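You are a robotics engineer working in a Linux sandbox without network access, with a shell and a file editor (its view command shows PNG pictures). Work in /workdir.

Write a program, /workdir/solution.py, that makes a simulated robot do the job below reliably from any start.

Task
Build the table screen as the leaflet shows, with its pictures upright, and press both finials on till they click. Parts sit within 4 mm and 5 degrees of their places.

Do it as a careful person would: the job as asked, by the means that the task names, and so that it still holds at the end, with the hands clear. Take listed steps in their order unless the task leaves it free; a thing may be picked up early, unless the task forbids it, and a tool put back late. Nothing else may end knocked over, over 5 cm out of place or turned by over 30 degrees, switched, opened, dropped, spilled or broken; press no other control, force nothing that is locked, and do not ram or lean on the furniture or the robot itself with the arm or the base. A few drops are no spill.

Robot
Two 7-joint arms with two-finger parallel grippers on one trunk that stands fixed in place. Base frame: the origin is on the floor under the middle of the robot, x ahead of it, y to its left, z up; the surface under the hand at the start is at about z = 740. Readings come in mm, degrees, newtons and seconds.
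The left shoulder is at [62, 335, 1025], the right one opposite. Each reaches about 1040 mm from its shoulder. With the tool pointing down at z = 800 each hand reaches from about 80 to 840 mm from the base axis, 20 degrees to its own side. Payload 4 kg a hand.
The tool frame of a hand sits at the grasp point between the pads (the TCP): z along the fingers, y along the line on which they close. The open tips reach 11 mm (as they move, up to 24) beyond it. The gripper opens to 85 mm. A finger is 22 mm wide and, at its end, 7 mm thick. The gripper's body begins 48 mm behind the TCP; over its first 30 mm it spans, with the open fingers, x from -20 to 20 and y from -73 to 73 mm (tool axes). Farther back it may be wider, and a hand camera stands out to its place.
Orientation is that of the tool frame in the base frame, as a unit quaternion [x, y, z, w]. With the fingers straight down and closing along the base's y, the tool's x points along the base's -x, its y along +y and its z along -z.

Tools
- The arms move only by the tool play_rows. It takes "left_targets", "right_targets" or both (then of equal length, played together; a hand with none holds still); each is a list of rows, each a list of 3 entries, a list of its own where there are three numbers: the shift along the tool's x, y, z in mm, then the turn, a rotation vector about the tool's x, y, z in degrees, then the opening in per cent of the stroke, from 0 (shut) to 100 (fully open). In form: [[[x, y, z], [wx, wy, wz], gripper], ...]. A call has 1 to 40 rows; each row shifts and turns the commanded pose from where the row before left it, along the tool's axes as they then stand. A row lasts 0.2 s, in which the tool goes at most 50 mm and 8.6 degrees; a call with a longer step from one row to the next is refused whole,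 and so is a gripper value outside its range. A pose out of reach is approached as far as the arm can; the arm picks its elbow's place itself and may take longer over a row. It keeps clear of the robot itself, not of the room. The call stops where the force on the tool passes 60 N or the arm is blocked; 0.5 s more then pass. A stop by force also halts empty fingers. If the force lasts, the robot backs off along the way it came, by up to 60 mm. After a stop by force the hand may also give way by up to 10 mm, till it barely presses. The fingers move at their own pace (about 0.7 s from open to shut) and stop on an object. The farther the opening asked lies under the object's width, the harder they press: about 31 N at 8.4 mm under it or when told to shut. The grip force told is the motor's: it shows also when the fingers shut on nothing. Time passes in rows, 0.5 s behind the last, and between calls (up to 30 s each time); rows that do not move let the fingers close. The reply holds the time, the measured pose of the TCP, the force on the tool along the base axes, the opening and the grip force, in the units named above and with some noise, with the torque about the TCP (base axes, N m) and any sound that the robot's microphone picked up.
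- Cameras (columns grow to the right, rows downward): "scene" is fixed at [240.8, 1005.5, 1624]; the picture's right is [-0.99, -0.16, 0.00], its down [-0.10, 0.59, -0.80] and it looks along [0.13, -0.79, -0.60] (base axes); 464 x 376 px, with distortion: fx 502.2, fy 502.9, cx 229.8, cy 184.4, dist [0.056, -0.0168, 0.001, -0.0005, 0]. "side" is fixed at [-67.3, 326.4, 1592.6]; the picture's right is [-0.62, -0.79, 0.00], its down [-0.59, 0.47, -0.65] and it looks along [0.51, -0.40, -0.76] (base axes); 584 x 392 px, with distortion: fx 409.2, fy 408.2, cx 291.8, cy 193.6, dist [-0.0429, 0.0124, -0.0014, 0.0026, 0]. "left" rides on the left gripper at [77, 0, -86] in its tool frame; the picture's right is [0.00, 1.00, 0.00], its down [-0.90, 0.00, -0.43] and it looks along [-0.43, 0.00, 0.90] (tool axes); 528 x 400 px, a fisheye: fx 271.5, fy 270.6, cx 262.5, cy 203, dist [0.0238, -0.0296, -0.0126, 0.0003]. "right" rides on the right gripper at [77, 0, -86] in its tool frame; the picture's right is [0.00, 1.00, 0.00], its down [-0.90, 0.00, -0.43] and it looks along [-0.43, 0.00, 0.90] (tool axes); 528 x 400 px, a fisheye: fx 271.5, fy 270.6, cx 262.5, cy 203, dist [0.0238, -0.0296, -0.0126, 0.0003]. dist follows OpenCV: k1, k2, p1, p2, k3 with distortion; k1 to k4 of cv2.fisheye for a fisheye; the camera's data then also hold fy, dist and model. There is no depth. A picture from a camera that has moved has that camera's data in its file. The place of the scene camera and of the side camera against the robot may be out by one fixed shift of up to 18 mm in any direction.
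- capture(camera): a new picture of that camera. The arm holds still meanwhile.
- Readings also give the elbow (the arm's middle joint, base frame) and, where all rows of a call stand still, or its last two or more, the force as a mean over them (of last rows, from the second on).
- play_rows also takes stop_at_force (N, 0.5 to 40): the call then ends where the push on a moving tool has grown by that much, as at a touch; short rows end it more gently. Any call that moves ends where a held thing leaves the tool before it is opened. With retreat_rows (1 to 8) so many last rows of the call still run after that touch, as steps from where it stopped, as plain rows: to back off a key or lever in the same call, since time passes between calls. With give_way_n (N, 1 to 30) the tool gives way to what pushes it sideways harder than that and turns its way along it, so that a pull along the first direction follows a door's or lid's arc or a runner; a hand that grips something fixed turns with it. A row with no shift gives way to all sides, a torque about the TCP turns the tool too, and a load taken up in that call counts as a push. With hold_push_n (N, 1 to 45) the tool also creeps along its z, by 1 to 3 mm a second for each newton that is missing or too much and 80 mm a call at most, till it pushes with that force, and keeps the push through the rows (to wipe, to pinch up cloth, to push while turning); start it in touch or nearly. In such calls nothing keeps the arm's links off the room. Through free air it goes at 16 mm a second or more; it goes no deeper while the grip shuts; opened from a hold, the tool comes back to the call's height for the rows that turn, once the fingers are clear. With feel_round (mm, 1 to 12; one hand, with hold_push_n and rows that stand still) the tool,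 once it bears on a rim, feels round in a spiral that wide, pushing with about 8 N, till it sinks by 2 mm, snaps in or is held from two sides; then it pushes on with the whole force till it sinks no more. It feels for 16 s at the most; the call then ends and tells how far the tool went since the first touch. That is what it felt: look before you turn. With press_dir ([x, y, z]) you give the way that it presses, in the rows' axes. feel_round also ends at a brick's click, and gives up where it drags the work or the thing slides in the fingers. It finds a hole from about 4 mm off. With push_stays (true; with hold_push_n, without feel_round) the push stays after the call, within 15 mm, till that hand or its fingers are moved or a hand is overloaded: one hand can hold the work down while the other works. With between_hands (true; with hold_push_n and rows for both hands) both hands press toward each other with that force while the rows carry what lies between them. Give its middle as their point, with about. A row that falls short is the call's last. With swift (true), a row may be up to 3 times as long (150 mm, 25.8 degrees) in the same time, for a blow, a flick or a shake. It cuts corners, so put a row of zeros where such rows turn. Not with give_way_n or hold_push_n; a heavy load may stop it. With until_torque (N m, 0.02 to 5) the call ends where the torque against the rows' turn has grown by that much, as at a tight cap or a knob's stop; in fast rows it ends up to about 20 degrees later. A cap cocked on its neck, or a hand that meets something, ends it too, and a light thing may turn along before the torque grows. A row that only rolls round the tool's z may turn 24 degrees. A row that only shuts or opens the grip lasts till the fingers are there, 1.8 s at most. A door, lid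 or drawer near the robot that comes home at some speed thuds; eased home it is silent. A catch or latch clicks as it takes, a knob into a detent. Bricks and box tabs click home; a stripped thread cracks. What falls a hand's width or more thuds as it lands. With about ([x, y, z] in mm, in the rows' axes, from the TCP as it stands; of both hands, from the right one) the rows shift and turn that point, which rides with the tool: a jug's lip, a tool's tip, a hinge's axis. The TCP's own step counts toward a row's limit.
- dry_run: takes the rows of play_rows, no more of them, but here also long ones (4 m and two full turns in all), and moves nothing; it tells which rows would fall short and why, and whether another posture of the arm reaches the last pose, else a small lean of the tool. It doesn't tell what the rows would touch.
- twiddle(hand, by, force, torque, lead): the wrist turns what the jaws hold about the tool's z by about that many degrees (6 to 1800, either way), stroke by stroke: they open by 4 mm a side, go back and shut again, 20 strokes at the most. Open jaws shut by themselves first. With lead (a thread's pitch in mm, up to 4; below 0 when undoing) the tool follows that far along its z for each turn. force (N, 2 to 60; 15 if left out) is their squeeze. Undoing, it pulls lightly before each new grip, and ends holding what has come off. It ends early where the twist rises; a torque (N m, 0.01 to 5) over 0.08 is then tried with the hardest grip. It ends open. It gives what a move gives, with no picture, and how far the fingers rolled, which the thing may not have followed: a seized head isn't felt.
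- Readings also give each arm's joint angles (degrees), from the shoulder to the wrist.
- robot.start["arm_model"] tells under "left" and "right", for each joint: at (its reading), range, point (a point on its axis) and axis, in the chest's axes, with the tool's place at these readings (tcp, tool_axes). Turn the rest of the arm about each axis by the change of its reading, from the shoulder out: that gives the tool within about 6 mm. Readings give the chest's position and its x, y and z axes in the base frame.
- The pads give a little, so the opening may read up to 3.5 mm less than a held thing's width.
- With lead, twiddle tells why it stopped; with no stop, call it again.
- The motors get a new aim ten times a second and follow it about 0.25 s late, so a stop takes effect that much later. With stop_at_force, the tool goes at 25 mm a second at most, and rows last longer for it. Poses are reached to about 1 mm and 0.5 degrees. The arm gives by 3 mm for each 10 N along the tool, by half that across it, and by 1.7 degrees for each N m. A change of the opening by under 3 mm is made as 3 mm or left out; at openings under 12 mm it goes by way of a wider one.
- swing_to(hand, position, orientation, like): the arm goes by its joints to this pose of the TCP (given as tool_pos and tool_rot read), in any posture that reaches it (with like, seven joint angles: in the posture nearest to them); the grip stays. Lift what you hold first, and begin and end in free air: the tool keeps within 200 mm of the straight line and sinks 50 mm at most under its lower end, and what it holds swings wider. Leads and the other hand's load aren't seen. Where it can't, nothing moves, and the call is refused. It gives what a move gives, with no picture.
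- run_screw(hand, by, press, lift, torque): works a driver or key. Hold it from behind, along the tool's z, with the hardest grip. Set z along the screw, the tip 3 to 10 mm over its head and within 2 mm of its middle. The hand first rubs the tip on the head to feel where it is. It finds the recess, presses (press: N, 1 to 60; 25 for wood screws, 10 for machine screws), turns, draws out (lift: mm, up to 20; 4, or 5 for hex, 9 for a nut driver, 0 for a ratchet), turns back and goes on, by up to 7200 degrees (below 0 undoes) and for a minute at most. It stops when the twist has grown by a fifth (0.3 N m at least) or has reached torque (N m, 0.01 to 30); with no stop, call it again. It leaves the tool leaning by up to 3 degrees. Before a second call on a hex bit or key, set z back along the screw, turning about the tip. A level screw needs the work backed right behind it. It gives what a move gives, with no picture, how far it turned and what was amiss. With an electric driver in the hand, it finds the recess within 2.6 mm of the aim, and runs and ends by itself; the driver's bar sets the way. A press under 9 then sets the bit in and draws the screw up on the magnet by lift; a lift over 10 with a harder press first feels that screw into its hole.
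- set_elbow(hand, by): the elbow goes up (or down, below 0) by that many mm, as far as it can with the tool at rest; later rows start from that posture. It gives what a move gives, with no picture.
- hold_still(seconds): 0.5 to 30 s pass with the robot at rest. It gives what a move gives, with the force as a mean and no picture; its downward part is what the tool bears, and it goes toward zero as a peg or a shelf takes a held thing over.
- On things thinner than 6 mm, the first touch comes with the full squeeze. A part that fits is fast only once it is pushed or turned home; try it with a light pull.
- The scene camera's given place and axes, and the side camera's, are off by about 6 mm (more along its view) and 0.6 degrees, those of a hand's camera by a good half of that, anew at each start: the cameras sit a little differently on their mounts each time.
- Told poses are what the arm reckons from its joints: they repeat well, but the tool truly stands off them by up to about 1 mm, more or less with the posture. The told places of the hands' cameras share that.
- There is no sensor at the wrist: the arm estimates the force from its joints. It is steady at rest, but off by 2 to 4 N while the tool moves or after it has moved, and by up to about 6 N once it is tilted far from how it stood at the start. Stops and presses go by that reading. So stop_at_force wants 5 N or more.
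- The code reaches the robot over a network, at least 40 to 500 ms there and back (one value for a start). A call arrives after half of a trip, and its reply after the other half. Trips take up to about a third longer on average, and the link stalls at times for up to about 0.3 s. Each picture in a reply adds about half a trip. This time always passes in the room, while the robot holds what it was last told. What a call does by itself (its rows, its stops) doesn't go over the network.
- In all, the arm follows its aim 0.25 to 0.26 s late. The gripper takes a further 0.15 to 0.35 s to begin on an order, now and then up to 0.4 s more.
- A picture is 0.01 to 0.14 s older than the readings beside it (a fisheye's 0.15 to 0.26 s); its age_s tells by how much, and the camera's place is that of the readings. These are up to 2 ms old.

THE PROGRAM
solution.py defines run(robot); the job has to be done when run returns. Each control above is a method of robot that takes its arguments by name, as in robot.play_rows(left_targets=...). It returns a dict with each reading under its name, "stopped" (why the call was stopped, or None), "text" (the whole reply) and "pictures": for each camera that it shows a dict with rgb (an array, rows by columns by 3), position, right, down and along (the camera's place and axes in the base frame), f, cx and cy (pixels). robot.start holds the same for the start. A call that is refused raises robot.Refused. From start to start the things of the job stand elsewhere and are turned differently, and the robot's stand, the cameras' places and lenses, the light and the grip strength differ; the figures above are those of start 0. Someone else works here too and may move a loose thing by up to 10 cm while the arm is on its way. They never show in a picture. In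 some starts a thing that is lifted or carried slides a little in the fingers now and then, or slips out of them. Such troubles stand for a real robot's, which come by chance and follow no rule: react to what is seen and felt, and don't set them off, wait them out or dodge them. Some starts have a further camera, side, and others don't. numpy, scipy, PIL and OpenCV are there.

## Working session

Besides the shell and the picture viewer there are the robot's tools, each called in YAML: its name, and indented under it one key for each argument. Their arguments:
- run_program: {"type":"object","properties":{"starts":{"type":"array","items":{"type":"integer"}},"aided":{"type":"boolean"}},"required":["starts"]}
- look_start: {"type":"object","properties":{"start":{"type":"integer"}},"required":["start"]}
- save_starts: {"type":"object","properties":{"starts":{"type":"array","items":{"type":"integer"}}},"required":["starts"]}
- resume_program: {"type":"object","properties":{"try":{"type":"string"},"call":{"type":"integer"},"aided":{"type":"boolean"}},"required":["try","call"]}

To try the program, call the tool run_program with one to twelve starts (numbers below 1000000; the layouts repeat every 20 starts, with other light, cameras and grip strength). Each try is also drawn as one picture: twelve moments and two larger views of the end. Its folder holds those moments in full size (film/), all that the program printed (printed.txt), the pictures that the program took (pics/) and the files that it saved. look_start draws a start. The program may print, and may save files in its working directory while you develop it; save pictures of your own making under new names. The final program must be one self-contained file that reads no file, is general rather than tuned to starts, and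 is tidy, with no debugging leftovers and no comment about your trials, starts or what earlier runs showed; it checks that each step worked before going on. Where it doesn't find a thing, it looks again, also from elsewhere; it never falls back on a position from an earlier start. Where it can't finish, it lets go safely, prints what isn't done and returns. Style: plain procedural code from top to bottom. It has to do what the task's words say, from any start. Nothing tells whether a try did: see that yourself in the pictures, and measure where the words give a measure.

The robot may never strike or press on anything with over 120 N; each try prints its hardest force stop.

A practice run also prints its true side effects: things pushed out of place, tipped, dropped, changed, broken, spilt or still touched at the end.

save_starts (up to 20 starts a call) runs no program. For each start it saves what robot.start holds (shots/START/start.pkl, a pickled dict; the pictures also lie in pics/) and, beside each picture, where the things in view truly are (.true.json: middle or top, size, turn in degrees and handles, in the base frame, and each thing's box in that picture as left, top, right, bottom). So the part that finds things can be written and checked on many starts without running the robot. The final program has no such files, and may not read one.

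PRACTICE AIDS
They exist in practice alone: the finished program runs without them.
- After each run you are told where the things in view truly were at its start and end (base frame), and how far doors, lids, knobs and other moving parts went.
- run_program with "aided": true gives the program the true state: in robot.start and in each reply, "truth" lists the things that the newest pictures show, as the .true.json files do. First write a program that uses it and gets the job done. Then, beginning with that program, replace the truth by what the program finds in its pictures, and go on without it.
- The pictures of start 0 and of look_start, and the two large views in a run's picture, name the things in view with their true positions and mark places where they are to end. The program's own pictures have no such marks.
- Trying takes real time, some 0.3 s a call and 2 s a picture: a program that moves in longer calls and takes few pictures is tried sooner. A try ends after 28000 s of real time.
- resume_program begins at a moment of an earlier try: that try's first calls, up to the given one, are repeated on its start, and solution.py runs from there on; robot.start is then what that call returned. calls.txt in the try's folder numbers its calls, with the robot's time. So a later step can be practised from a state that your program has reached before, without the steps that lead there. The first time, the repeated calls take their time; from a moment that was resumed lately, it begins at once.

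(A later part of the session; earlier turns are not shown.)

```bash
cd /workdir; FIRST=1 tools/mockall.sh 2>&1 | cut -c1-200
```

```text
0 ok cpu 24 sim 759 calls 298 swings 55 bra:r0/2 bra:r8/1 bra:r8/2 bra:r0/2 pos:r0/3 pos:r0/2 nar:l8/3 mid:l8/1 plu:l0/1 top:l0/2 fin:r75/4 LAY_DOWN fin:r90/3
1 ok cpu 26 sim 744 calls 269 swings 54 bra:r0/2 bra:r8/3 bra:r0/3 bra:r0/3 pos:r0/3 pos:r0/2 nar:l8/3 mid:l8/1 plu:l0/1 top:l8/1 fin:l90/3 fin:r90/3
3 ok cpu 18 sim 706 calls 274 swings 57 bra:r0/2 bra:r8/2 bra:r8/3 bra:r0/2 pos:r0/2 pos:r0/3 nar:l8/3 mid:l8/1 plu:l0/2 top:l0/2 fin:r90/4 fin:r75/3
2 ok cpu 21 sim 735 calls 279 swings 56 bra:r0/2 bra:r0/2 bra:r8/2 bra:r0/1 pos:r0/3 pos:r0/2 nar:l8/3 mid:l8/3 plu:l0/1 top:l0/1 fin:r90/4 fin:r90/3
5 ok cpu 26 sim 740 calls 286 swings 59 bra:r0/2 bra:r0/3 bra:r8/3 bra:r0/3 pos:r0/3 pos:r0/3 nar:l8/3 mid:l8/1 plu:l0/1 top:l0/1 fin:r90/4 fin:r90/4
4 ok cpu 42 sim 779 calls 303 swings 59 bra:r0/2 bra:r0/1 bra:r8/2 bra:r0/2 pos:r16/3 pos:r0/2 nar:l8/3 mid:l8/1 plu:l0/2 top:l0/3 fin:r75/4 LAY_DOWN fin:r90/4
6 ok cpu 27 sim 782 calls 310 swings 58 bra:r0/2 bra:r8/2 bra:r8/3 bra:r0/1 pos:r0/2 pos:r0/3 nar:l8/3 mid:l8/1 plu:l0/2 top:l8/1 LAY_DOWN fin:r90/3 LAY_DOWN fin:r75/3
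8 ok cpu 23 sim 790 calls 287 swings 64 bra:r0/2 bra:r0/3 bra:r0/3 bra:r0/1 pos:r0/2 pos:r0/5 nar:l8/3 mid:l8/1 plu:l0/3 top:l0/1 fin:r90/4 fin:r90/4
7 ok cpu 57 sim 783 calls 304 swings 61 bra:r0/2 bra:r8/3 bra:r0/2 bra:r0/4 pos:r0/4 pos:r0/2 nar:l8/3 mid:l0/1 plu:l0/1 top:l0/3 HAND_OVER LAY_DOWN fin:l75/2 fin:r90/4
9 ok cpu 21 sim 765 calls 280 swings 55 bra:r0/2 bra:r0/1 bra:r8/2 bra:r0/1 pos:r0/3 pos:r0/2 nar:l8/3 mid:l8/3 plu:l0/3 top:l0/2 fin:r90/3 fin:r90/3
10 ok cpu 22 sim 759 calls 290 swings 60 bra:r0/2 bra:r8/2 bra:r8/2 bra:r0/2 pos:r0/3 pos:r0/2 nar:l8/3 mid:l8/1 plu:l0/1 top:l0/3 fin:r75/4 fin:r90/4
11 ok cpu 29 sim 784 calls 303 swings 66 bra:r0/2 bra:r8/3 bra:r8/4 bra:r0/4 pos:r0/2 pos:r0/3 nar:l8/3 mid:l8/1 plu:l0/4 top:l0/1 fin:r90/3 LAY_DOWN fin:r90/3
12 ok cpu 30 sim 846 calls 319 swings 67 bra:r0/2 bra:r8/3 bra:r8/2 bra:r0/1 pos:r0/2 pos:r0/2 nar:l8/3 mid:l8/5 plu:l0/1 HAND_OVERTrue top:r0/3 fin:r75/3 LAY_DOWN fin:r90/4
13 ok cpu 27 sim 803 calls 297 swings 64 bra:r0/2 bra:r8/3 bra:r0/2 bra:r0/3 pos:r0/3 pos:r0/2 nar:l8/4 mid:l8/2 plu:l0/2 top:l0/2 fin:r75/3 LAY_DOWN fin:r90/4
15 ok cpu 31 sim 836 calls 303 swings 64 bra:r0/2 bra:r8/3 bra:r0/2 bra:r0/3 pos:r0/2 pos:r0/2 nar:l8/3 mid:l0/3 plu:l0/3 top:l8/5 fin:l90/3 LAY_DOWN fin:r90/4
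14 ok cpu 39 sim 748 calls 297 swings 58 bra:r0/2 bra:r0/3 bra:r8/2 bra:r0/1 pos:r0/2 pos:r8/4 nar:l8/3 mid:l8/1 plu:l0/2 top:l0/1 fin:r90/3 LAY_DOWN fin:r75/3
16 ok cpu 25 sim 740 calls 283 swings 59 bra:r0/3 bra:r8/1 bra:r8/2 bra:r0/1 pos:r0/4 pos:r0/3 nar:l8/3 mid:l8/1 plu:l0/1 top:l0/2 fin:r90/3 fin:r90/4
17 ok cpu 29 sim 801 calls 297 swings 59 bra:r0/2 bra:r8/1 bra:r8/3 bra:r0/1 pos:r0/2 pos:r0/2 nar:l8/3 mid:l8/3 plu:l0/1 HAND_OVERTrue top:r0/2 fin:r90/4 fin:r90/4
18 ok cpu 24 sim 797 calls 298 swings 67 bra:r0/2 bra:r8/3 bra:r8/2 bra:r0/3 pos:r0/2 pos:r0/3 nar:l8/3 mid:l8/3 plu:l0/4 top:l0/1 fin:r90/4 LAY_DOWN fin:r90/4
19 ok cpu 23 sim 776 calls 283 swings 61 bra:r0/3 bra:r0/1 bra:r8/4 bra:r0/1 pos:r0/3 pos:r0/4 nar:l8/3 mid:l8/1 plu:l0/1 top:l0/1 fin:r90/2 fin:l90/3
```

```bash
cd /workdir; cp -r src /tmp/src_024; ls; ls runs | tail -30; wc -l src/*.py; cat tools/build.sh; cat tools/drop.py
```

```text
__pycache__
pics
runs
shots
solution.py
src
start0
tools
v
018_start3
018_start4
018_start5
018_start6
020_start20
020_start22
020_start27
020_start28
020_start29
020_start31
020_start32
020_start34
020_start35
020_start36
020_start38
020_start39
021_start32
022_start32
023_start40
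023_start41
023_start42
023_start43
023_start44
023_start45
023_start46
023_start47
023_start48
023_start50
023_start52
023_start53
  286 src/a_shapes.py
  170 src/b_vision.py
  410 src/c_motion.py
  400 src/d_finding.py
  263 src/e_grasping.py
  433 src/f_building.py
 1962 total
#!/bin/bash
# usage: build.sh [extra.py]  -> solution.py with recorder
cd /workdir; cat src/[a-z]_*.py $1 tools/rec.py > solution.py; python3 -m py_compile solution.py && wc -l solution.py


# ---- practice only: lets parts fall on purpose
import random as _rnd
_DROP = {'brace': 0.2, 'post': 0.4, 'narrow panel': 0.6, 'middle rail': 0.5, 'plum panel': 0.0, 'top rail': 0.5, 'finial': 0.35}
_plan = {}
def _planned():
    n = len(seated())
    if n not in _plan:
        g = _rnd.Random(repr((_R.start['left_tool_pos'], _R.start['right_tool_pos'], float(np.asarray(_R.start['pictures']['left']['rgb']).sum()), n)))
        _plan[n] = g.choice(['lift', 'lift', 0, 0, 0.3, 0.5, 0.7, 1]) if g.random() < _DROP[SEATS[n][0]] else None
    return _plan[n]
def _let_fall(robot, hand):
    _say('DROP', arms[hand]['held']['kind'], _planned(), where(hand)[:3, 3].round()); print('DROP', arms[hand]['held']['kind'], _planned())
    _plan[len(seated())] = None
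    robot.play_rows(**{hand + '_targets': [[[0, 0, 0], [0, 0, 0], (arms[hand]['width'] + 8) / 0.85]]})
    robot.hold_still(seconds=0.6)
    set_opening(robot, hand, 0)
_swing0, _pick0 = swing, pick_up
def swing(robot, hand, first, second, goal):
    if arms[hand]['held'] and len(seated()) < len(SEATS) and _planned() not in (None, 'lift'):
        f = _planned(); j = first + f * (second - first)
        if f: _swing0(robot, hand, first, j, forward(hand, j)[0])
        _let_fall(robot, hand)
    _swing0(robot, hand, first, second, goal)
def pick_up(robot, item, choose):
    hand, grasp = _pick0(robot, item, choose)
    if _planned() == 'lift': go(robot, hand, shift(z=-18) @ aimed(hand), 5); _let_fall(robot, hand)
    return hand, grasp
```

```bash
cd /workdir; cat src/a_shapes.py src/b_vision.py
```

```text
"""Builds the table screen: base, braces, posts, narrow panel, middle rail, plum panel, top rail, finials.

Everything is found by fitting solid models to the hand cameras' pictures. One hand carries a part while
the other watches it from the side. Lengths are in mm, angles in degrees, poses are 4 x 4 matrices.
"""
from functools import lru_cache
from itertools import islice, product

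import cv2
import numpy as np
from scipy.ndimage import distance_transform_edt
from scipy.spatial import ConvexHull
from scipy.spatial.transform import Rotation

TABLE = 740.0
BOARD = 9.0
HANDS = ("left", "right")
OTHER = {"left": "right", "right": "left"}
SIDE = {"left": 1, "right": -1}
UP = np.array([0.0, 0.0, 1.0])


# ---------------------------------------------------------------- poses

def shift(x=0.0, y=0.0, z=0.0):
    pose = np.eye(4)
    pose[:3, 3] = x, y, z
    return pose


def nudge(step):
    """The pose of a shift (first three numbers) and a rotation vector (last three)."""
    pose = shift(*step[:3])
    pose[:3, :3] = cv2.Rodrigues(np.radians(np.asarray(step[3:], float)))[0]
    return pose


def turn(x=0.0, y=0.0, z=0.0):
    return nudge([0, 0, 0, x, y, z])


def inverse(pose):
    return np.linalg.inv(pose)


def carry(pose, points):
    return points @ pose[:3, :3].T + pose[:3, 3]


def frame(origin, along, towards):
    """The pose whose z runs along a direction and whose y points as nearly as it can towards another."""
    pose, z = shift(*origin), unit(np.asarray(along, float))
    x = unit(np.cross(towards, z))
    pose[:3, :3] = np.array([x, np.cross(z, x), z]).T
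    return pose


def step_between(first, second):
    """Shift and rotation vector from one pose to another, in the first one's axes."""
    change = inverse(first) @ second
    return np.r_[change[:3, 3], Rotation.from_matrix(change[:3, :3]).as_rotvec(degrees=True)]


def gap(first, second):
    """Distance and angle between two poses."""
    step = step_between(first, second)
    return np.linalg.norm(step[:3]), np.linalg.norm(step[3:])


def heading(vector):
    return np.degrees(np.arctan2(vector[1], vector[0]))


def unit(vectors):
    return vectors / (np.linalg.norm(vectors, axis=-1, keepdims=True) + 1e-12)


# ---------------------------------------------------------------- shapes

NOTHING, WOOD, PALE, BRASS, DARK, FELT, ENAMEL, PAPER, ROBOT = range(9)


def solid(corners, stuff):
    """A convex solid with its face planes and its edges."""
    corners = np.array(corners, float)
    hull = ConvexHull(corners)
    edges = set()
    for face, neighbours in enumerate(hull.neighbors):
        for across, neighbour in enumerate(neighbours):
            if hull.equations[face, :3] @ hull.equations[neighbour, :3] < 0.999:
                edges.add(tuple(sorted(np.delete(hull.simplices[face], across))))
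    planes = np.unique(hull.equations.round(5), axis=0)
    return {"corners": corners, "planes": planes, "edges": sorted(edges), "stuff": stuff}


def box(xs, ys, zs, stuff):
    return solid([(x, y, z) for x in xs for y in ys for z in zs], stuff)


def about(middle, half):
    return middle - half, middle + half


def slab(outline, half, stuff):
    return solid([(x, y, z) for x, z in outline for y in (-half, half)], stuff)


def lathed(profile, stuff, x=0.0, sides=16):
    angles = np.arange(sides) * 2 * np.pi / sides
    return solid([(x + r * np.cos(a), r * np.sin(a), z) for r, z in profile for a in angles], stuff)


def shape(solids, spacing=4.0, shows=lambda x, y, z: True):
    """A union of solids, with points along their edges, as far as these show well."""
    points, tangents = [], []
    for one in solids:
        for first, second in one["edges"]:
            start, run = one["corners"][first], one["corners"][second] - one["corners"][first]
            count = max(1, round(np.linalg.norm(run) / spacing))
            along = [point for point in start + np.outer(np.arange(0.5, count) / count, run) if shows(*point)]
            points += along
            tangents += [unit(run)] * len(along)
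    corners = np.vstack([one["corners"] for one in solids])
    middle = (corners.min(0) + corners.max(0)) / 2
    return {"solids": solids, "points": np.array(points), "tangents": np.array(tangents), "corners": corners,
            "middle": middle, "half": corners.max(0) - middle, "radius": np.linalg.norm(corners - middle, axis=1).max()}


def mirrored(outline):
    return outline + [(-x, z) for x, z in outline]


def panel(height):
    return shape([box((-76, 76), (-3, 3), (0, height), BRASS),
                  box((-71.7, 71.7), (-3.05, 3.05), (3, height - 0.6), ENAMEL)])


def board(fittings):
    return shape([box((-120, 120), (-120, 120), (0, BOARD - 0.1), PALE),
                  box((-115, 115), (-115, 115), (1, BOARD), FELT)] + fittings, 10.0)


SIDES = (-1, 1)
SHAPES = {
    "base": shape(
        [box((-65, 65), (-15, 15), (8, 32.8), WOOD)]
        + [box(about(80 * s, 16), (-62, 62), (0, 33), WOOD) for s in SIDES]
        + [box(about(80 * s, 6.3), (-6.3, 6.3), (32, 33.05), DARK) for s in SIDES]
        + [box(about(80 * s, 3.25), about(28.5 * t, 8.3), (32, 33.05), DARK) for s in SIDES for t in SIDES]),
    "brace": shape([
        slab([(-18, 0), (26, 0), (27, 8), (25.5, 13), (12, 20.5), (-18, 20.5)], 5, WOOD),
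        slab([(-18, 20), (12.3, 20), (12, 33), (9.5, 37.5), (-2, 44), (-18, 44)], 5, WOOD),
        slab([(-18, 43), (-2, 43), (-2, 57), (-5, 61), (-15, 63), (-18, 60.5)], 5, WOOD),
        box((-8, 8), (-3, 3), (-13.7, 1), PALE)], 3.0),
    "post": shape([
        box((-10, 3), (-10, 10), (0, 160), WOOD), box((2, 10), (-10, -3.5), (0, 160), WOOD),
        box((2, 10), (3.5, 10), (0, 160), WOOD), box((-6, 6), (-6, 6), (-19.7, 0), PALE),
        lathed([(3, 159), (3, 181.5), (2.2, 182.5)], BRASS, -3, 12)]),
    "narrow panel": panel(40),
    "middle rail": shape([box((-68, 68), (-8, 8), (0.2, 13.8), WOOD), box((-76, 76), (-2.8, 2.8), (0.3, 13.7), PALE)]),
    "plum panel": panel(104),
    "top rail": shape(
        [box((-103, 103), (-11, 11), (0, 12), WOOD), slab(mirrored([(49, 11), (45, 21)]), 5, WOOD),
         slab(mirrored([(29.5, 20.5), (19, 30)]), 5, WOOD), slab(mirrored([(10, 29.5), (1, 36)]), 5, WOOD)]
        + [lathed([(4.2, -0.05), (4.2, 12.05)], DARK, 83 * s, 12) for s in SIDES]),
    "finial": shape([lathed([(9, 0), (9, 12)], BRASS), lathed([(3.5, -0.05), (3.5, 1)], DARK),
                     lathed([(6.3, 12), (8.9, 16.5), (9.1, 19), (7.6, 22), (0.8, 29)], BRASS)], 2.0),
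    "post board": board([box((-41, -5), (-108, 108), (5, 25), PALE), box((53, 86), (-70, 70), (5, 30), PALE)]),
    "panel board": board([box(about(x, 13.5), about(50 * s, 8), (5, 23), PALE) for x in (25, 95) for s in SIDES]),
    "leaflet": shape([slab([(-96.5, 0), (36, 265), (38, 264), (-94.5, 0)], 210, PAPER),
                      slab([(-90, 0), (20, 215), (96.5, 0)], 130, NOTHING)], 12.0),
    "table": shape([box((200, 1150), (-800, 900), (-30, 0), PALE)], 2000.0),
    "wall": shape([box((-300, 1150), (-30, 0), (0, 900), NOTHING)], 2000.0),
    "upper arm": shape([lathed([(60, 0), (80, 330), (80, 440), (45, 480)], ROBOT, sides=8)], 40.0),
    "forearm": shape([lathed([(60, 0), (52, 330)], ROBOT, sides=8)], 25.0),
    "mast": shape([box((-70, 0), (-35, 35), (0, 900), ROBOT)], 40.0),
    "unseen things": shape([box((250, 900), (-700, 700), (0, 240), NOTHING)], 2000.0),
}

# Where the parts belong on the base, in the order of the leaflet, and where they wait on the boards.
SEATS = ([("brace", shift(80 * s, 28.5 * t, 33) @ turn(z=90 * t)) for s in SIDES for t in SIDES]
         + [("post", shift(80 * s, 0, 33) @ turn(z=90 + 90 * s)) for s in SIDES]
         + [("narrow panel", shift(z=33)), ("middle rail", shift(z=73)), ("plum panel", shift(z=87)),
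            ("top rail", shift(z=193))] + [("finial", shift(83 * s, 0, 205)) for s in SIDES])
RACKS = {"post board": [("brace", shift(-23.3, y, 25)) for y in (93, 31, -31, -93)]
         + [("post", shift(69.5, y, 30) @ turn(z=180)) for y in (50, -50)],
         "panel board": [("narrow panel", shift(25, 0, 9) @ turn(z=90)), ("plum panel", shift(95, 0, 9) @ turn(z=90))]}

# How each kind of thing may lie about, and the turns that leave it looking the same.
RESTS = {"brace": [turn(x=90), turn(x=-90), turn(y=-90)],
         "post": [turn(y=90) @ turn(z=a) for a in (0, 90, 180, 270)],
         "narrow panel": [turn(x=90)], "plum panel": [turn(x=90)], "middle rail": [turn(), turn(x=90)],
         "top rail": [turn(), turn(x=97)], "finial": [turn(y=89), turn()]}
HALF_TURNS = [turn(), turn(z=180)]
ALIKE = {"base": HALF_TURNS, "narrow panel": HALF_TURNS, "plum panel": HALF_TURNS, "top rail": HALF_TURNS,
         "middle rail": HALF_TURNS + [shift(z=14) @ turn(x=180), shift(z=14) @ turn(y=180)],
         "finial": [turn(z=a) for a in range(0, 360, 15)]}
# Turns about its middle after which a part looks nearly the same.
NEARLY_ALIKE = {"post": [turn(z=a) @ turn(x=b) for a in (0, 90, 180, 270) for b in (0, 180)],
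                "narrow panel": [turn(), turn(y=180)], "plum panel": [turn(), turn(y=180)],
                "finial": [turn(), turn(x=180)]}


def tip_reach(width):
    """How far the fingertips stand beyond the TCP at this opening."""
    return np.sqrt(57.15 ** 2 - (width / 2 - 5) ** 2) - 32.6


@lru_cache(maxsize=None)
def hand_shape(width):
    """The gripper at this opening, with its camera and the wrist, in the tool frame. The pads come first."""
    half, tip = width / 2, tip_reach(width)
    pads = [box((-11, 11), (s * half, s * (half + 6.5)), (tip - 37.5, tip), ROBOT) for s in SIDES]
    backs = [box((-8, 8), (s * (half + 6), s * (half + 13.5)), (tip - 42, tip - 6), ROBOT) for s in SIDES]
    links = [solid([(x * t, y * s, z) for t in SIDES for x, y, z in
                    [(14, half + 0.5, tip - 39), (14, half + 14, tip - 38), (15, half + 32, tip - 46),
                     (19, half + 33, tip - 58), (15, 67, tip - 88), (15, 62, -97), (20, 6, -83)]], ROBOT)
             for s in SIDES]
    body = [box((-20, 20), (-36, 36), (-103, -54), ROBOT), box((-55, -30), (-12, 12), (-123, -83), ROBOT),
            lathed([(38, -101), (38, -200), (48, -290), (48, -355)], ROBOT, sides=12),
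            box((30, 80), (-47, 47), (-176, -138), ROBOT)]
    camera = slab([(89, -83), (99, -107), (76, -118), (36, -127), (36, -116), (65, -94)], 14, ROBOT)
    return shape(pads + backs + links + body + [camera], 6.0)


@lru_cache(maxsize=None)
def fingertip_shape(width):
    """The pads, with those edges alone that the hand's camera sees against the room."""
    half, tip = width / 2, tip_reach(width)
    rounded = mirrored([(11, tip - 37), (11, tip - 5), (10.3, tip - 2.5), (8.5, tip - 0.7), (6, tip)])
    return shape([solid([(x, s * y, z) for y in (half, half + 6.5) for x, z in rounded], ROBOT) for s in SIDES], 1.5,
                 lambda x, y, z: z > tip - 10 or (x < -10 and abs(y) < half + 1))


def thing(kind, pose):
    return {"kind": kind, "shape": SHAPES[kind], "pose": pose}


def middle_of(item):
    return carry(item["pose"], item["shape"]["middle"])


def among(item, items):
    return any(item is one for one in items)


def likest(item, pose):
    """Of the poses in which the item would look as it does, the one nearest to the given pose."""
    return min((item["pose"] @ same for same in ALIKE.get(item["kind"], [turn()])), key=lambda one: gap(one, pose)[1])


def distance_to(item, points, limit=60.0):
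    """The least distance of some points from an item, up to a limit; below zero inside, too small if anything."""
    form = item["shape"]
    local = (np.atleast_2d(points) - item["pose"][:3, 3]) @ item["pose"][:3, :3]
    outside = np.max([abs(local[:, i] - form["middle"][i]) - form["half"][i] for i in range(3)], axis=0)
    near = np.flatnonzero(outside < limit)
    for one in form["solids"] if len(near) else []:
        heights = (one["planes"][:, :3] @ local[near].T + one["planes"][:, 3:]).max(0)
        limit = min(limit, np.maximum(heights, outside[near]).min())
    return limit


def distance_between(first, second, limit=60.0):
    for one, other in ((first, second), (second, first)):
        limit = distance_to(one, carry(other["pose"], other["shape"]["points"]), limit)
    return limit


def cast(origin, rays, items):
    """For each ray: the distance to the first item hit, its stuff there and its number in the list."""
    distance = np.full(len(rays), 1e9)
    stuff, owner = np.full(len(rays), NOTHING), np.full(len(rays), -1)
    for number, item in enumerate(items):
        start, ways = carry(inverse(item["pose"]), origin), rays @ item["pose"][:3, :3]
        towards = item["shape"]["middle"] - start
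        near = np.flatnonzero(towards @ towards - (ways @ towards) ** 2 < item["shape"]["radius"] ** 2)
        for one in item["shape"]["solids"] if len(near) else []:
            slope = one["planes"][:, :3] @ ways[near].T + 1e-12
            crossing = -(one["planes"][:, :3] @ start + one["planes"][:, 3])[:, None] / slope
            enter = np.where(slope < 0, crossing, -1e9).max(0)
            leave = np.where(slope > 0, crossing, 1e9).min(0)
            hit = (enter < leave) & (enter > 25) & (enter < distance[near])
            distance[near[hit]], stuff[near[hit]], owner[near[hit]] = enter[hit], one["stuff"], number
    return distance, stuff, owner


# ---------------------------------------------------------------- pictures

# Usual brightness, redness and yellowness of each stuff, in units of how much these vary.
LOOKS = np.array([[0, 0, 0], [-2.2, 4.5, 0], [0, 0, 0], [-0.8, -2.0, 4.0], [-5.5, 1.0, -1.5], [-1.7, 0, -1.8],
                  [-2.2, -3.5, -2.5], [0.3, 0, -1.8], [-4.5, 0, -2.0]])


def make_view(picture, hand, tool, width):
    axes = Rotation.from_matrix(np.array([picture["right"], picture["down"], picture["along"]]).T)
    told = shift(*picture["position"])
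    told[:3, :3] = axes.as_matrix()
    rgb = np.asarray(picture["rgb"], np.float32)
    red, green, blue = np.log(cv2.GaussianBlur(rgb, (0, 0), 0.8) + 10).transpose(2, 0, 1)
    looks = np.dstack([(red + green + blue) / 3 / 0.4, (red - green - 0.6 * (green - blue)) / 0.1,
                       (green - blue) / 0.13])
    return {"hand": hand, "told": told, "pose": told, "rgb": rgb, "light": 255 * (rgb / 255) ** 2.2, "looks": looks, "width": width,
            "gripper": {"kind": "hand", "shape": hand_shape(round(width)), "pose": tool},
            "focus": np.array([picture["f"], picture["fy"]]), "centre": np.array([picture["cx"], picture["cy"]]),
            "lens": np.array(picture["dist"])}


def to_pixels(view, points):
    """Pixels of points given in the camera's own axes."""
    across = np.hypot(points[..., 0], points[..., 1]) + 1e-9
    angle = np.minimum(np.arctan2(across, points[..., 2]), 1.25)
    bent = angle * np.polyval(np.r_[view["lens"][::-1], 1.0], angle ** 2)
    return points[..., :2] * (bent / across)[..., None] * view["focus"] + view["centre"]


def to_rays(view, pixels):
    angles = np.linspace(0, 1.25, 50)
    flat = (pixels - view["centre"]) / view["focus"]
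    bent = angles * np.polyval(np.r_[view["lens"][::-1], 1.0], angles ** 2)
    angle = np.interp(np.linalg.norm(flat, axis=1), bent, angles)
    return np.c_[unit(flat) * np.sin(angle)[:, None], np.cos(angle)] @ view["pose"][:3, :3].T


def project(view, points):
    return to_pixels(view, carry(inverse(view["pose"]), points))


def in_picture(view, pixels):
    size = np.array(view["rgb"].shape[1::-1])
    return ((pixels > 4) & (pixels < size - 5)).all(-1) & (
        np.linalg.norm((pixels - view["centre"]) / view["focus"], axis=-1) < 0.93)


def sample(image, pixels):
    pixels = pixels.astype(np.float32)
    return cv2.remap(image, pixels[..., 0], pixels[..., 1], cv2.INTER_CUBIC, borderMode=cv2.BORDER_REPLICATE)


def outline(view, item, others):
    """The item's edge points that should show in this view, and the change of looks across each."""
    form, eye = item["shape"], view["pose"][:3, 3]
    points = carry(item["pose"], form["points"])
    rays, far = unit(points - eye), np.linalg.norm(points - eye, axis=1)
    sideways = np.cross(rays, form["tangents"] @ item["pose"][:3, :3].T)
    chosen = np.flatnonzero((np.linalg.norm(sideways, axis=1) > 0.25) & in_picture(view, project(view, points)))
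    rays, far, sideways = rays[chosen], far[chosen], unit(sideways[chosen])
    items = [item] + [one for one in others + [view["gripper"]] if one is not item and "view" not in item]
    offsets = np.array([-2.0, -0.25, 0.25, 2.0])[:, None, None] / view["focus"][0]
    distance, stuff, owner = (a.reshape(4, -1) for a in cast(eye, unit(rays + offsets * sideways).reshape(-1, 3), items))
    good = ((owner[1:3] == 0) & (abs(distance[1:3] - far) < 4)).any(0) & (distance[1:3] > far - 4).all(0)
    blurred = (stuff == ROBOT) & (owner != 0) & ((distance < far + 2) | (stuff != BRASS).all(0))
    good &= (stuff[0] == stuff[1]) & (stuff[2] == stuff[3]) & ~blurred.any(0)
    change = LOOKS[stuff[2]] - LOOKS[stuff[1]]
    good &= np.linalg.norm(change, axis=1) > 1
    chosen = chosen[good]
    return {"points": form["points"][chosen], "sideways": sideways[good] @ item["pose"][:3, :3],
            "change": unit(change[good])}


def find_edges(view, edges, seen_as, reach):
    """Looks across each edge point for the expected change. Gives pixels, normals and which were found."""
    points = carry(seen_as, edges["points"])
    pixels = to_pixels(view, points)
    normals = unit(to_pixels(view, points + 0.2 * edges["sideways"] @ seen_as[:3, :3].T) - pixels)
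    tangents = normals[:, ::-1] * [1, -1]
    steps = np.arange(-reach - 4, reach + 4.01, 0.5)
    lines = pixels[:, None] + steps[None, :, None] * normals[:, None]
    looks, rgb = (sum(sample(image, lines + side * tangents[:, None]) for side in (-1, 0, 1)) / 3
                  for image in (view["looks"], view["light"]))
    level = np.einsum("nsc,nc->ns", looks, edges["change"])
    rise = level[:, 10:-6] - level[:, 6:-10]
    best = (np.minimum(rise, 2.5 + 0.15 * rise) * (1 - 0.35 * (steps[8:-8] / (reach + 1)) ** 2)).argmax(1)
    rows = np.arange(len(best))
    found = rise[rows, best] > 0.55
    best = best + 8
    contrast = unit(rgb[rows, best + 4] - rgb[rows, best - 4])
    level = np.einsum("nsc,nc->ns", rgb, contrast)
    window = best[:, None] + np.arange(-4, 5)
    slope = level[rows[:, None], window + 2] - level[rows[:, None], window - 2]
    peak = slope[:, 1:-1].argmax(1) + 1
    before, top, after = (slope[rows, peak + k] for k in (-1, 0, 1))
    fraction = np.clip(0.5 * (after - before) / np.maximum(2 * top - before - after, 1e-3), -0.5, 0.5)
    offset = steps[best] + 0.5 * (peak - 4 + fraction)
    return pixels + offset[:, None] * normals, normals, found, offset


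def adjust(pairs, seen_as, spread, reaches, start=None):
    """Finds the numbers for which the edges of all (view, outline) pairs meet those in the pictures.

    seen_as(numbers) gives each pair's pose in its camera; spread tells how far each number may be from zero.
    Also gives, for each pair, how many edge points are met and how many there are."""
    numbers = np.zeros(len(spread)) if start is None else start.copy()
    used = [i for i, (_, edges) in enumerate(pairs) if len(edges["points"])]
    for reach in reaches:
        poses = np.array(seen_as(numbers))
        slopes = np.array([np.array(seen_as(numbers + 1e-3 * e)) - poses for e in np.eye(len(spread))]) / 1e-3
        matrix, errors = [np.zeros((0, len(spread)))], [np.zeros(0)]
        for i in used:
            view, edges = pairs[i]
            _, normals, found, offset = find_edges(view, edges, poses[i], reach)
            points = carry(poses[i], edges["points"])
            pixels = to_pixels(view, points)
            pull = np.stack([((to_pixels(view, points + 0.01 * e) - pixels) * normals).sum(1) / 0.01
                             for e in np.eye(3)], axis=1)
            lever = pull[:, :, None] * np.c_[edges["points"], np.ones(len(points))][:, None, :]
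            matrix.append((lever.reshape(-1, 12) @ slopes[:, i, :3].reshape(-1, 12).T)[found])
            errors.append(offset[found])
        matrix, errors = np.vstack(matrix), np.concatenate(errors)
        change = np.zeros(len(spread))
        for scale in np.maximum(reach * np.array([0.8, 0.5, 0.3, 0.25]), 0.5):
            weights = 1 / (1 + ((errors - matrix @ change) / scale) ** 2) / max(1.0, scale) ** 2
            change = np.linalg.solve((matrix.T * weights) @ matrix + np.diag(1 / spread ** 2),
                                     (matrix.T * weights) @ errors - numbers / spread ** 2)
        numbers = numbers + change
    poses, tally = seen_as(numbers), np.zeros((len(pairs), 2))
    for i in used:
        _, _, found, offset = find_edges(*pairs[i], poses[i], 2)
        tally[i] = (found * np.clip(2 - abs(offset) / 0.7, 0, 1)).sum(), len(found)
    return numbers, tally


def fit(views, items, others, freedoms, rounds=((9, 6, 4), (3, 2, 2))):
    """Moves items and cameras till the items' edges meet the pictures; gives the share met for each item.

    A freedom is (members, pivot, spread): the members move together about the pivot's axes, or each about
    its own if there is none. An item with a view of its own is looked for in that view alone."""
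    members = views + items
    first = [member["pose"] for member in members]
    moves = [[k for k, freedom in enumerate(freedoms) if among(member, freedom[0])] for member in members]
    pivots = [None if pivot is None else (pivot, inverse(pivot)) for _, pivot, _ in freedoms]
    spread = np.maximum(np.concatenate([freedom[2] for freedom in freedoms]), 1e-3)
    links = [(v, len(views) + i) for v, view in enumerate(views) for i, item in enumerate(items)
             if item.get("view", view) is view]

    def poses_for(numbers):
        steps, poses = [nudge(step) for step in numbers.reshape(-1, 6)], []
        for pose, chosen in zip(first, moves):
            for k in chosen:
                pose = pose @ steps[k] if pivots[k] is None else pivots[k][0] @ steps[k] @ pivots[k][1] @ pose
            poses.append(pose)
        return np.array(poses)

    def seen_as(numbers):
        poses = poses_for(numbers)
        return inverse(poses[[v for v, _ in links]]) @ poses[[i for _, i in links]]

    numbers, present = None, [item for item in items if "view" not in item]
    present += [other for other in others if not among(other, items)]
    for reaches in rounds:
        pairs = [(members[v], outline(members[v], members[i], present)) for v, i in links]
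        numbers, tally = adjust(pairs, seen_as, spread, reaches, numbers)
        for member, pose in zip(members, poses_for(numbers)):
            member["pose"] = pose
    owners = np.array([i for _, i in links]) - len(views)
    return [tally[owners == i, 0].sum() / (tally[owners == i, 1].sum() + 8) for i in range(len(items))]
```

```bash
cd /workdir; cat src/c_motion.py
```

```text
# ---------------------------------------------------------------- the arms

DOWN = turn(y=180)
PARKING = (430, 480, 1100), (400, 350, 1100), (300, 380, 1050), (330, 620, 1100), (520, 330, 1180), (500, 200, 1180)
arms = {}
scene = []
sounds = []


class Trouble(Exception):
    """A step did not work out; it may be tried again."""


def tool_at(x, y, z, yaw=0.0, lean=0.0):
    """A tool that points down, turned by yaw, then leant towards its camera's side."""
    return shift(x, y, z) @ turn(z=yaw) @ turn(y=lean) @ DOWN


def wrist_at(tool):
    return tool[:3, 3] - 310 * tool[:3, 2]


def set_up_arms(start):
    chest = shift(*start["chest position"])
    chest[:3, :3] = np.array(start["chest axes"]).T
    for hand in HANDS:
        model = start["arm_model"][hand]
        tool = shift(*model["tcp"])
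        tool[:3, :3] = np.array(model["tool_axes"]).T
        arms[hand] = {"zero": np.array(model["at"]), "range": np.array(model["range"]), "tool": chest @ tool,
                      "points": carry(chest, np.array(model["point"])),
                      "axes": unit(np.array(model["axis"]) @ chest[:3, :3].T),
                      "opening": 85.0, "held": None, "grip": None,
                      "lens": np.eye(4), "bias": np.zeros(3), "offset": None}
    take_readings(start)
    for hand, arm in arms.items():
        arm["aim"] = arm["pose"]
        view = make_view(start["pictures"][hand], hand, arm["pose"], arm["width"])
        arm["fingers"] = inverse(view["told"]) @ arm["pose"]


def take_readings(reply):
    for hand, arm in arms.items():
        arm["pose"] = shift(*reply[hand + "_tool_pos"])
        arm["pose"][:3, :3] = Rotation.from_quat(reply[hand + "_tool_rot"]).as_matrix()
        arm["joints"] = np.array(reply[hand + "_joint angles"])
        arm["width"] = float(np.clip(reply[hand + "_gripper_width"], 0, 86))
        arm["force"] = np.array(reply[hand + "_ft_force"])
    return reply


def where(hand):
    """The pose of the hand as its camera sees the world."""
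    return shift(*-arms[hand]["bias"]) @ arms[hand]["pose"]


def aimed(hand):
    return shift(*-arms[hand]["bias"]) @ arms[hand]["aim"]


def forward(hand, joints):
    """The tool's pose at these joint angles, and a point on and the direction of each joint's axis."""
    arm = arms[hand]
    rotation, offset, points, axes = np.eye(3), np.zeros(3), [], []
    for point, axis, angle in zip(arm["points"], arm["axes"], np.radians(joints - arm["zero"])):
        points.append(rotation @ point + offset)
        axes.append(rotation @ axis)
        rotation = rotation @ cv2.Rodrigues(axis * angle)[0]
        offset = points[-1] - rotation @ point
    tool = shift(*offset)
    tool[:3, :3] = rotation
    return tool @ arm["tool"], np.array(points), np.array(axes)


def solve(hand, pose, joints):
    """Joint angles for a pose near the given ones, with the third joint as it is; None if there are none."""
    joints, free = np.array(joints, float), [0, 1, 3, 4, 5, 6]
    for _ in range(25):
        tool, points, axes = forward(hand, joints)
        spin = Rotation.from_matrix(pose[:3, :3] @ tool[:3, :3].T).as_rotvec()
        error = np.r_[wrist_at(pose) - wrist_at(tool), 100 * spin]
        if np.linalg.norm(error) < 0.5:
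            return (joints + 180) % 360 - 180
        slopes = np.c_[np.cross(axes, wrist_at(tool) - points), 100 * axes][free].T
        change = np.degrees(np.linalg.solve(slopes.T @ slopes + 20 * np.eye(6), slopes.T @ error))
        joints[free] += change * min(1.0, 40 / abs(change).max())
    return None


def limbs(hand, joints):
    _, points, axes = forward(hand, joints)
    return [thing("upper arm", frame(points[1], points[3] - points[1], axes[3])),
            thing("forearm", frame(points[3], points[5] - points[3], axes[3]))]


def slack(hand, joints):
    """The least angle between a joint and one of its stops."""
    low, high = arms[hand]["range"].T
    return min(*(joints - low), *(high - joints))


def comfortable(hand, joints, others, margin=7.0):
    """Clear of the joints' stops, of singular postures and of others, with the elbow high."""
    if joints is None or min(slack(hand, joints), joints[3] - 10, abs(joints[5])) < margin:
        return False
    upper, fore = limbs(hand, joints)
    rise = upper["pose"][:3, 2]
    return rise[2] > 0.15 and rise[0] > -0.15 and min(clearance(upper, others), clearance(fore, others)) > 8 + margin


def postures(hand, poses, others):
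    """Comfortable joint angles for the first of some poses from which the rest can be reached as well."""
    arm = arms[hand]
    wrist = wrist_at(poses[0]) - arm["points"][1]
    if not 245 < np.linalg.norm(wrist) < 725 or any(
            np.linalg.norm((wrist_at(pose) - arms[OTHER[hand]]["points"][1])[:2]) < 270 for pose in poses):
        return
    for swivel in (0, -25, 25, -50, 50, -75, 75):
        seed = np.array([heading(wrist) * arm["axes"][0, 2], 30, swivel, 90, 0, 60, 0])
        joints = solve(hand, poses[0], seed)
        if joints is None:
            continue
        flipped = (joints + [0, 0, 0, 0, 180, -2 * joints[5], 180] + 180) % 360 - 180
        for choice in sorted((joints, flipped), key=lambda angles: abs(angles[4])):
            if abs(choice[4]) < 135 and comfortable(hand, choice, others) and all(
                    comfortable(hand, later, others) and abs(later - choice).max() < 70
                    for later in (solve(hand, pose, choice) for pose in poses[1:])):
                yield choice


def strain(hand, poses, others):
    """How awkward it is for the arm to go through these poses; infinite if it cannot."""
    joints = next(postures(hand, poses, others), None)
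    if joints is None:
        return np.inf
    crossing = max(0, -SIDE[hand] * wrist_at(poses[0])[1] - 100)
    return abs(joints[2]) / 25 + max(0, abs(joints[4]) - 80) / 8 + max(0, 20 - slack(hand, joints)) / 6 + crossing / 60


def reachable(hand, poses, others):
    return strain(hand, poses, others) < np.inf


def hand_at(pose, width):
    return {"kind": "hand", "shape": hand_shape(round(width)), "pose": pose}


def things_about(*without):
    return [item for item in scene if not among(item, without)]


def arm_parts(hand):
    return limbs(hand, arms[hand]["joints"]) + [hand_at(where(hand), arms[hand]["width"])]


def obstacles(hand):
    """What this hand may run into: the things about, and the other arm with its load."""
    return things_about(arms[hand]["held"]) + arm_parts(OTHER[hand])


def clearance(item, others):
    """The least distance between an item and others; the other hand and the leaflet count as nearer."""
    least, middle = 45.0, middle_of(item)
    for other in others:
        if np.linalg.norm(middle_of(other) - middle) < other["shape"]["radius"] + item["shape"]["radius"] + least:
            caution = 10 if other["kind"] in ("hand", "leaflet") else 0
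            least = distance_between(other, item, least + caution) - caution
    return least


def clearance_along(hand, poses, others):
    """The least distance of the hand, with its load, from others at any of these poses."""
    arm, least = arms[hand], 60.0
    for pose in poses:
        least = min(least, clearance(hand_at(pose, arm["width"]), others))
        if arm["held"]:
            least = min(least, clearance(dict(arm["held"], pose=pose @ arm["grip"]), others))
        if least < -5:
            break
    return least


def line(first, second, count):
    """Poses from after the first one up to the second."""
    step = step_between(first, second)
    return [first @ nudge(step * (i + 1) / count) for i in range(count)]


def after_move(hand, reply):
    arm = arms[hand]
    take_readings(reply)
    sounds.extend(line for line in reply["text"].splitlines() if line.startswith("heard"))
    distance, angle = gap(arm["aim"], arm["pose"])
    if reply["stopped"] or distance > 4 or angle > 2:
        arm["aim"] = arm["pose"]
    item = arm["held"]
    if item:
        item["pose"] = where(hand) @ arm["grip"]
        if arm["width"] < 1.5:
            arm["held"], scene[:] = None, things_about(item)
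            raise Trouble(f"the {item['kind']} slipped out of the {hand} hand")
    return reply


def clicked():
    return any("snap" in sound or "click" in sound for sound in sounds[-1:])


def move(robot, hand, goal, pace=30.0, **options):
    """Goes straight to a pose, by at most pace mm a row. Gives the last reply.

    The robot keeps one decimal of each row, so every row makes up for what the ones before have lost."""
    arm, start = arms[hand], arms[hand]["aim"]
    goal = shift(*arm["bias"]) @ goal
    distance, angle = gap(start, goal)
    poses = line(start, goal, int(max(distance / pace, angle / 6)) + 1)
    for first in range(0, len(poses), 40):
        rows = []
        for pose in poses[first:first + 40]:
            step = step_between(arm["aim"], pose).round(1)
            arm["aim"] = arm["aim"] @ nudge(step)
            rows.append([step[:3].tolist(), step[3:].tolist(), min(100.0, arm["opening"] / 0.85)])
        reply = after_move(hand, robot.play_rows(**{hand + "_targets": rows}, **options))
        if reply["stopped"]:
            if "row's line" in reply["stopped"]:
                arm["aim"] = min(line(start, goal, 200), key=lambda pose: gap(pose, arm["pose"])[0])
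            break
    return reply


def go(robot, hand, goal, pace=30.0, **options):
    """A straight move that has to arrive."""
    if max(gap(aimed(hand), goal)) < 0.05:
        return
    reply = move(robot, hand, goal, pace, **options)
    if not reply["stopped"] and 3 < gap(where(hand), goal)[0] < 30:
        reply = move(robot, hand, goal, 3, **options)
    if gap(where(hand), goal)[0] > 5:
        raise Trouble(f"the {hand} hand did not arrive: {reply['stopped'] or 'out of reach'}")


def set_opening(robot, hand, opening):
    arms[hand]["opening"] = opening
    row = [[0, 0, 0], [0, 0, 0], min(100.0, opening / 0.85)]
    return after_move(hand, robot.play_rows(**{hand + "_targets": [row]}))


def joint_path(first, second):
    return np.linspace(first, second, int(abs(second - first).max() / 5) + 3)


def strays(hand, first, second):
    """Whether the tool would leave the straight line too far on a swing between these joint angles."""
    points = np.array([forward(hand, joints)[0][:3, 3] for joints in joint_path(first, second)])
    straight = np.linspace(points[0], points[-1], 20)
    aside = np.linalg.norm(points[:, None] - straight, axis=2).min(1).max()
    return aside > 150 or points[:, 2].min() < straight[:, 2].min() - 30


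def swing(robot, hand, first, second, goal):
    """Goes by the joints; in halves if the tool would stray or the robot refuses so wide a swing."""
    arm, target = arms[hand], shift(*arms[hand]["bias"]) @ goal
    try:
        reply = not strays(hand, first, second) and robot.swing_to(
            hand=hand, position=target[:3, 3].tolist(), like=second.tolist(),
            orientation=Rotation.from_matrix(target[:3, :3]).as_quat().tolist())
    except robot.Refused:
        if abs(second - first).max() < 40:
            raise
        reply = None
    if not reply:
        halfway = (first + second) / 2
        swing(robot, hand, first, halfway, forward(hand, halfway)[0])
        swing(robot, hand, halfway, second, goal)
        return
    arm["aim"] = target
    after_move(hand, reply)
    if gap(arm["pose"], target)[0] > 8:
        raise Trouble(f"the {hand} arm's swing ended early: {reply['stopped']}")


def swing_is_clear(hand, first, second, others):
    steps = joint_path(first, second)[1:-1]
    steps = steps[np.argsort(np.arange(len(steps)) % 5, kind="stable")]
    sags = (0, -15) if arms[hand]["held"] else (0,)
    return all(clearance_along(hand, [shift(z=sag) @ forward(hand, joints)[0] for sag in sags], others) > 18
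               and all(clearance(limb, others) > 8 for limb in limbs(hand, joints)) for joints in steps)


def slide(hand, joints, first, second, others, margin):
    """The joint angles after a straight move between two poses, or None if the way is not free."""
    poses = line(first, second, int(gap(first, second)[0] / 25) + 1)
    for pose in poses:
        before, joints = joints, solve(hand, pose, joints)
        if joints is None or abs(joints - before).max() > 40 or slack(hand, joints) < 2:
            return None
    return joints if clearance_along(hand, poses, others) >= margin else None


def climb(hand, pose, joints, heights, others, margin):
    """The pose and the joint angles at each height; they stay as they are where the way up ends."""
    free = True
    for height in heights:
        higher = shift(z=height - pose[2, 3]) @ pose
        if free and height > pose[2, 3]:
            angles = slide(hand, joints, pose, higher, others, margin)
            free = angles is not None
            pose, joints = (higher, angles) if free else (pose, joints)
        yield pose, joints


def ways_to(hand, goal, then):
    """Clear ways to a pose, one for each final posture that suits the poses to follow: back along the
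    fingers if need be, up no higher than needed, a swing, down."""
    arm, others = arms[hand], obstacles(hand)
    rooms = np.array([clearance_along(hand, [pose], others) - 2 for pose in (aimed(hand), goal)])
    wanted = [goal] if arms[OTHER[hand]]["held"] else [goal, *then]
    if rooms[1] < 0 or clearance_along(hand, wanted, arm_parts(OTHER[hand])) < 15:
        return
    ends = sorted(postures(hand, [goal, *then], others),
                  key=lambda joints: abs(joints - arm["joints"]).sum() + 1.5 * abs(joints[2]) + abs(joints[4]))[:4]
    for margin, back, end in product((15, 4), (0, 60, 120), ends):
        start, margins = aimed(hand) @ shift(z=-back), np.minimum(margin, rooms)
        joints = slide(hand, arm["joints"], aimed(hand), start, others, margins[0]) if back else arm["joints"]
        heights = np.arange(min(start[2, 3], goal[2, 3]), 1250, 35) if joints is not None else []
        for (top, first), (above, second) in zip(climb(hand, start, joints, heights, others, margins[0]),
                                                 climb(hand, goal, end, heights, others, margins[1])):
            if comfortable(hand, second, others, 3) and swing_is_clear(hand, first, second, others):
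                yield start, top, first, second, above
                break


def is_close_by(hand, goal, then):
    """Whether a short straight move leads to a pose, in a posture that suits the poses to follow."""
    distance, angle = gap(aimed(hand), goal)
    others = obstacles(hand)
    joints = slide(hand, arms[hand]["joints"], aimed(hand), goal, others, 12) if distance < 80 and angle < 30 else None
    return joints is not None and all(comfortable(hand, solve(hand, pose, joints), others) for pose in (goal, *then))


def travel(robot, hand, goal, then=()):
    """Goes to a pose if there is a clear way. Tells whether it went."""
    if is_close_by(hand, goal, then):
        go(robot, hand, goal, 15)
        return True
    for refusals in range(3):
        way = next(islice(ways_to(hand, goal, then), refusals, None), None)
        if way is None:
            break
        start, top, first, second, above = way
        go(robot, hand, start)
        go(robot, hand, top)
        try:
            swing(robot, hand, first, second, above)
        except robot.Refused:
            continue
        go(robot, hand, goal)
        return True
    return False


def park(robot, hand, wanted=()):
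    """Takes the hand up to its own side, away from the poses that the other one wants.
    Where no whole way can be planned, it first rises a little and leaves the joints to the robot."""
    for _ in range(3):
        for (x, y, z), yaw in product(PARKING, (100, 180, 0)):
            pose = tool_at(x, SIDE[hand] * y, z, SIDE[hand] * yaw)
            if clearance_along(hand, [pose], [hand_at(one, 85) for one in wanted]) > 40 and (
                    max(gap(aimed(hand), pose)) < 3 or travel(robot, hand, pose)):
                return
        rise, others = line(aimed(hand), shift(z=50) @ aimed(hand), 5), obstacles(hand)
        if clearance_along(hand, rise, others) < min(10, clearance_along(hand, [aimed(hand)], others) - 2):
            break
        move(robot, hand, rise[-1], 8, stop_at_force=10)
    raise Trouble(f"the {hand} hand has no clear way out")


def reach(robot, hand, goal, then=()):
    """Travels to a pose; if need be the other hand makes way, and this one goes by way of its own side."""
    if travel(robot, hand, goal, then):
        return
    park(robot, OTHER[hand], [goal, *then])
    if travel(robot, hand, goal, then):
        return
    park(robot, hand)
    if not travel(robot, hand, goal, then):
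        raise Trouble(f"the {hand} hand has no clear way")


def look(robot, *hands):
    """A view from each of these hands, once the arms are at rest."""
    reply = robot.hold_still(seconds=0.5)
    for hand in HANDS:
        after_move(hand, reply)
    views = []
    for hand in hands:
        arm = arms[hand]
        view = make_view(robot.capture(camera=hand)["pictures"][hand], hand, arm["pose"], arm["width"])
        view["reading"] = arm["pose"]
        views.append(corrected(view))
        arm["bias"] = arm["pose"][:3, 3] - view["gripper"]["pose"][:3, 3]
    return views


def corrected(view):
    view["pose"] = view["told"] @ arms[view["hand"]]["lens"]
    view["gripper"]["pose"] = view["pose"] @ arms[view["hand"]]["fingers"]
    return view
```

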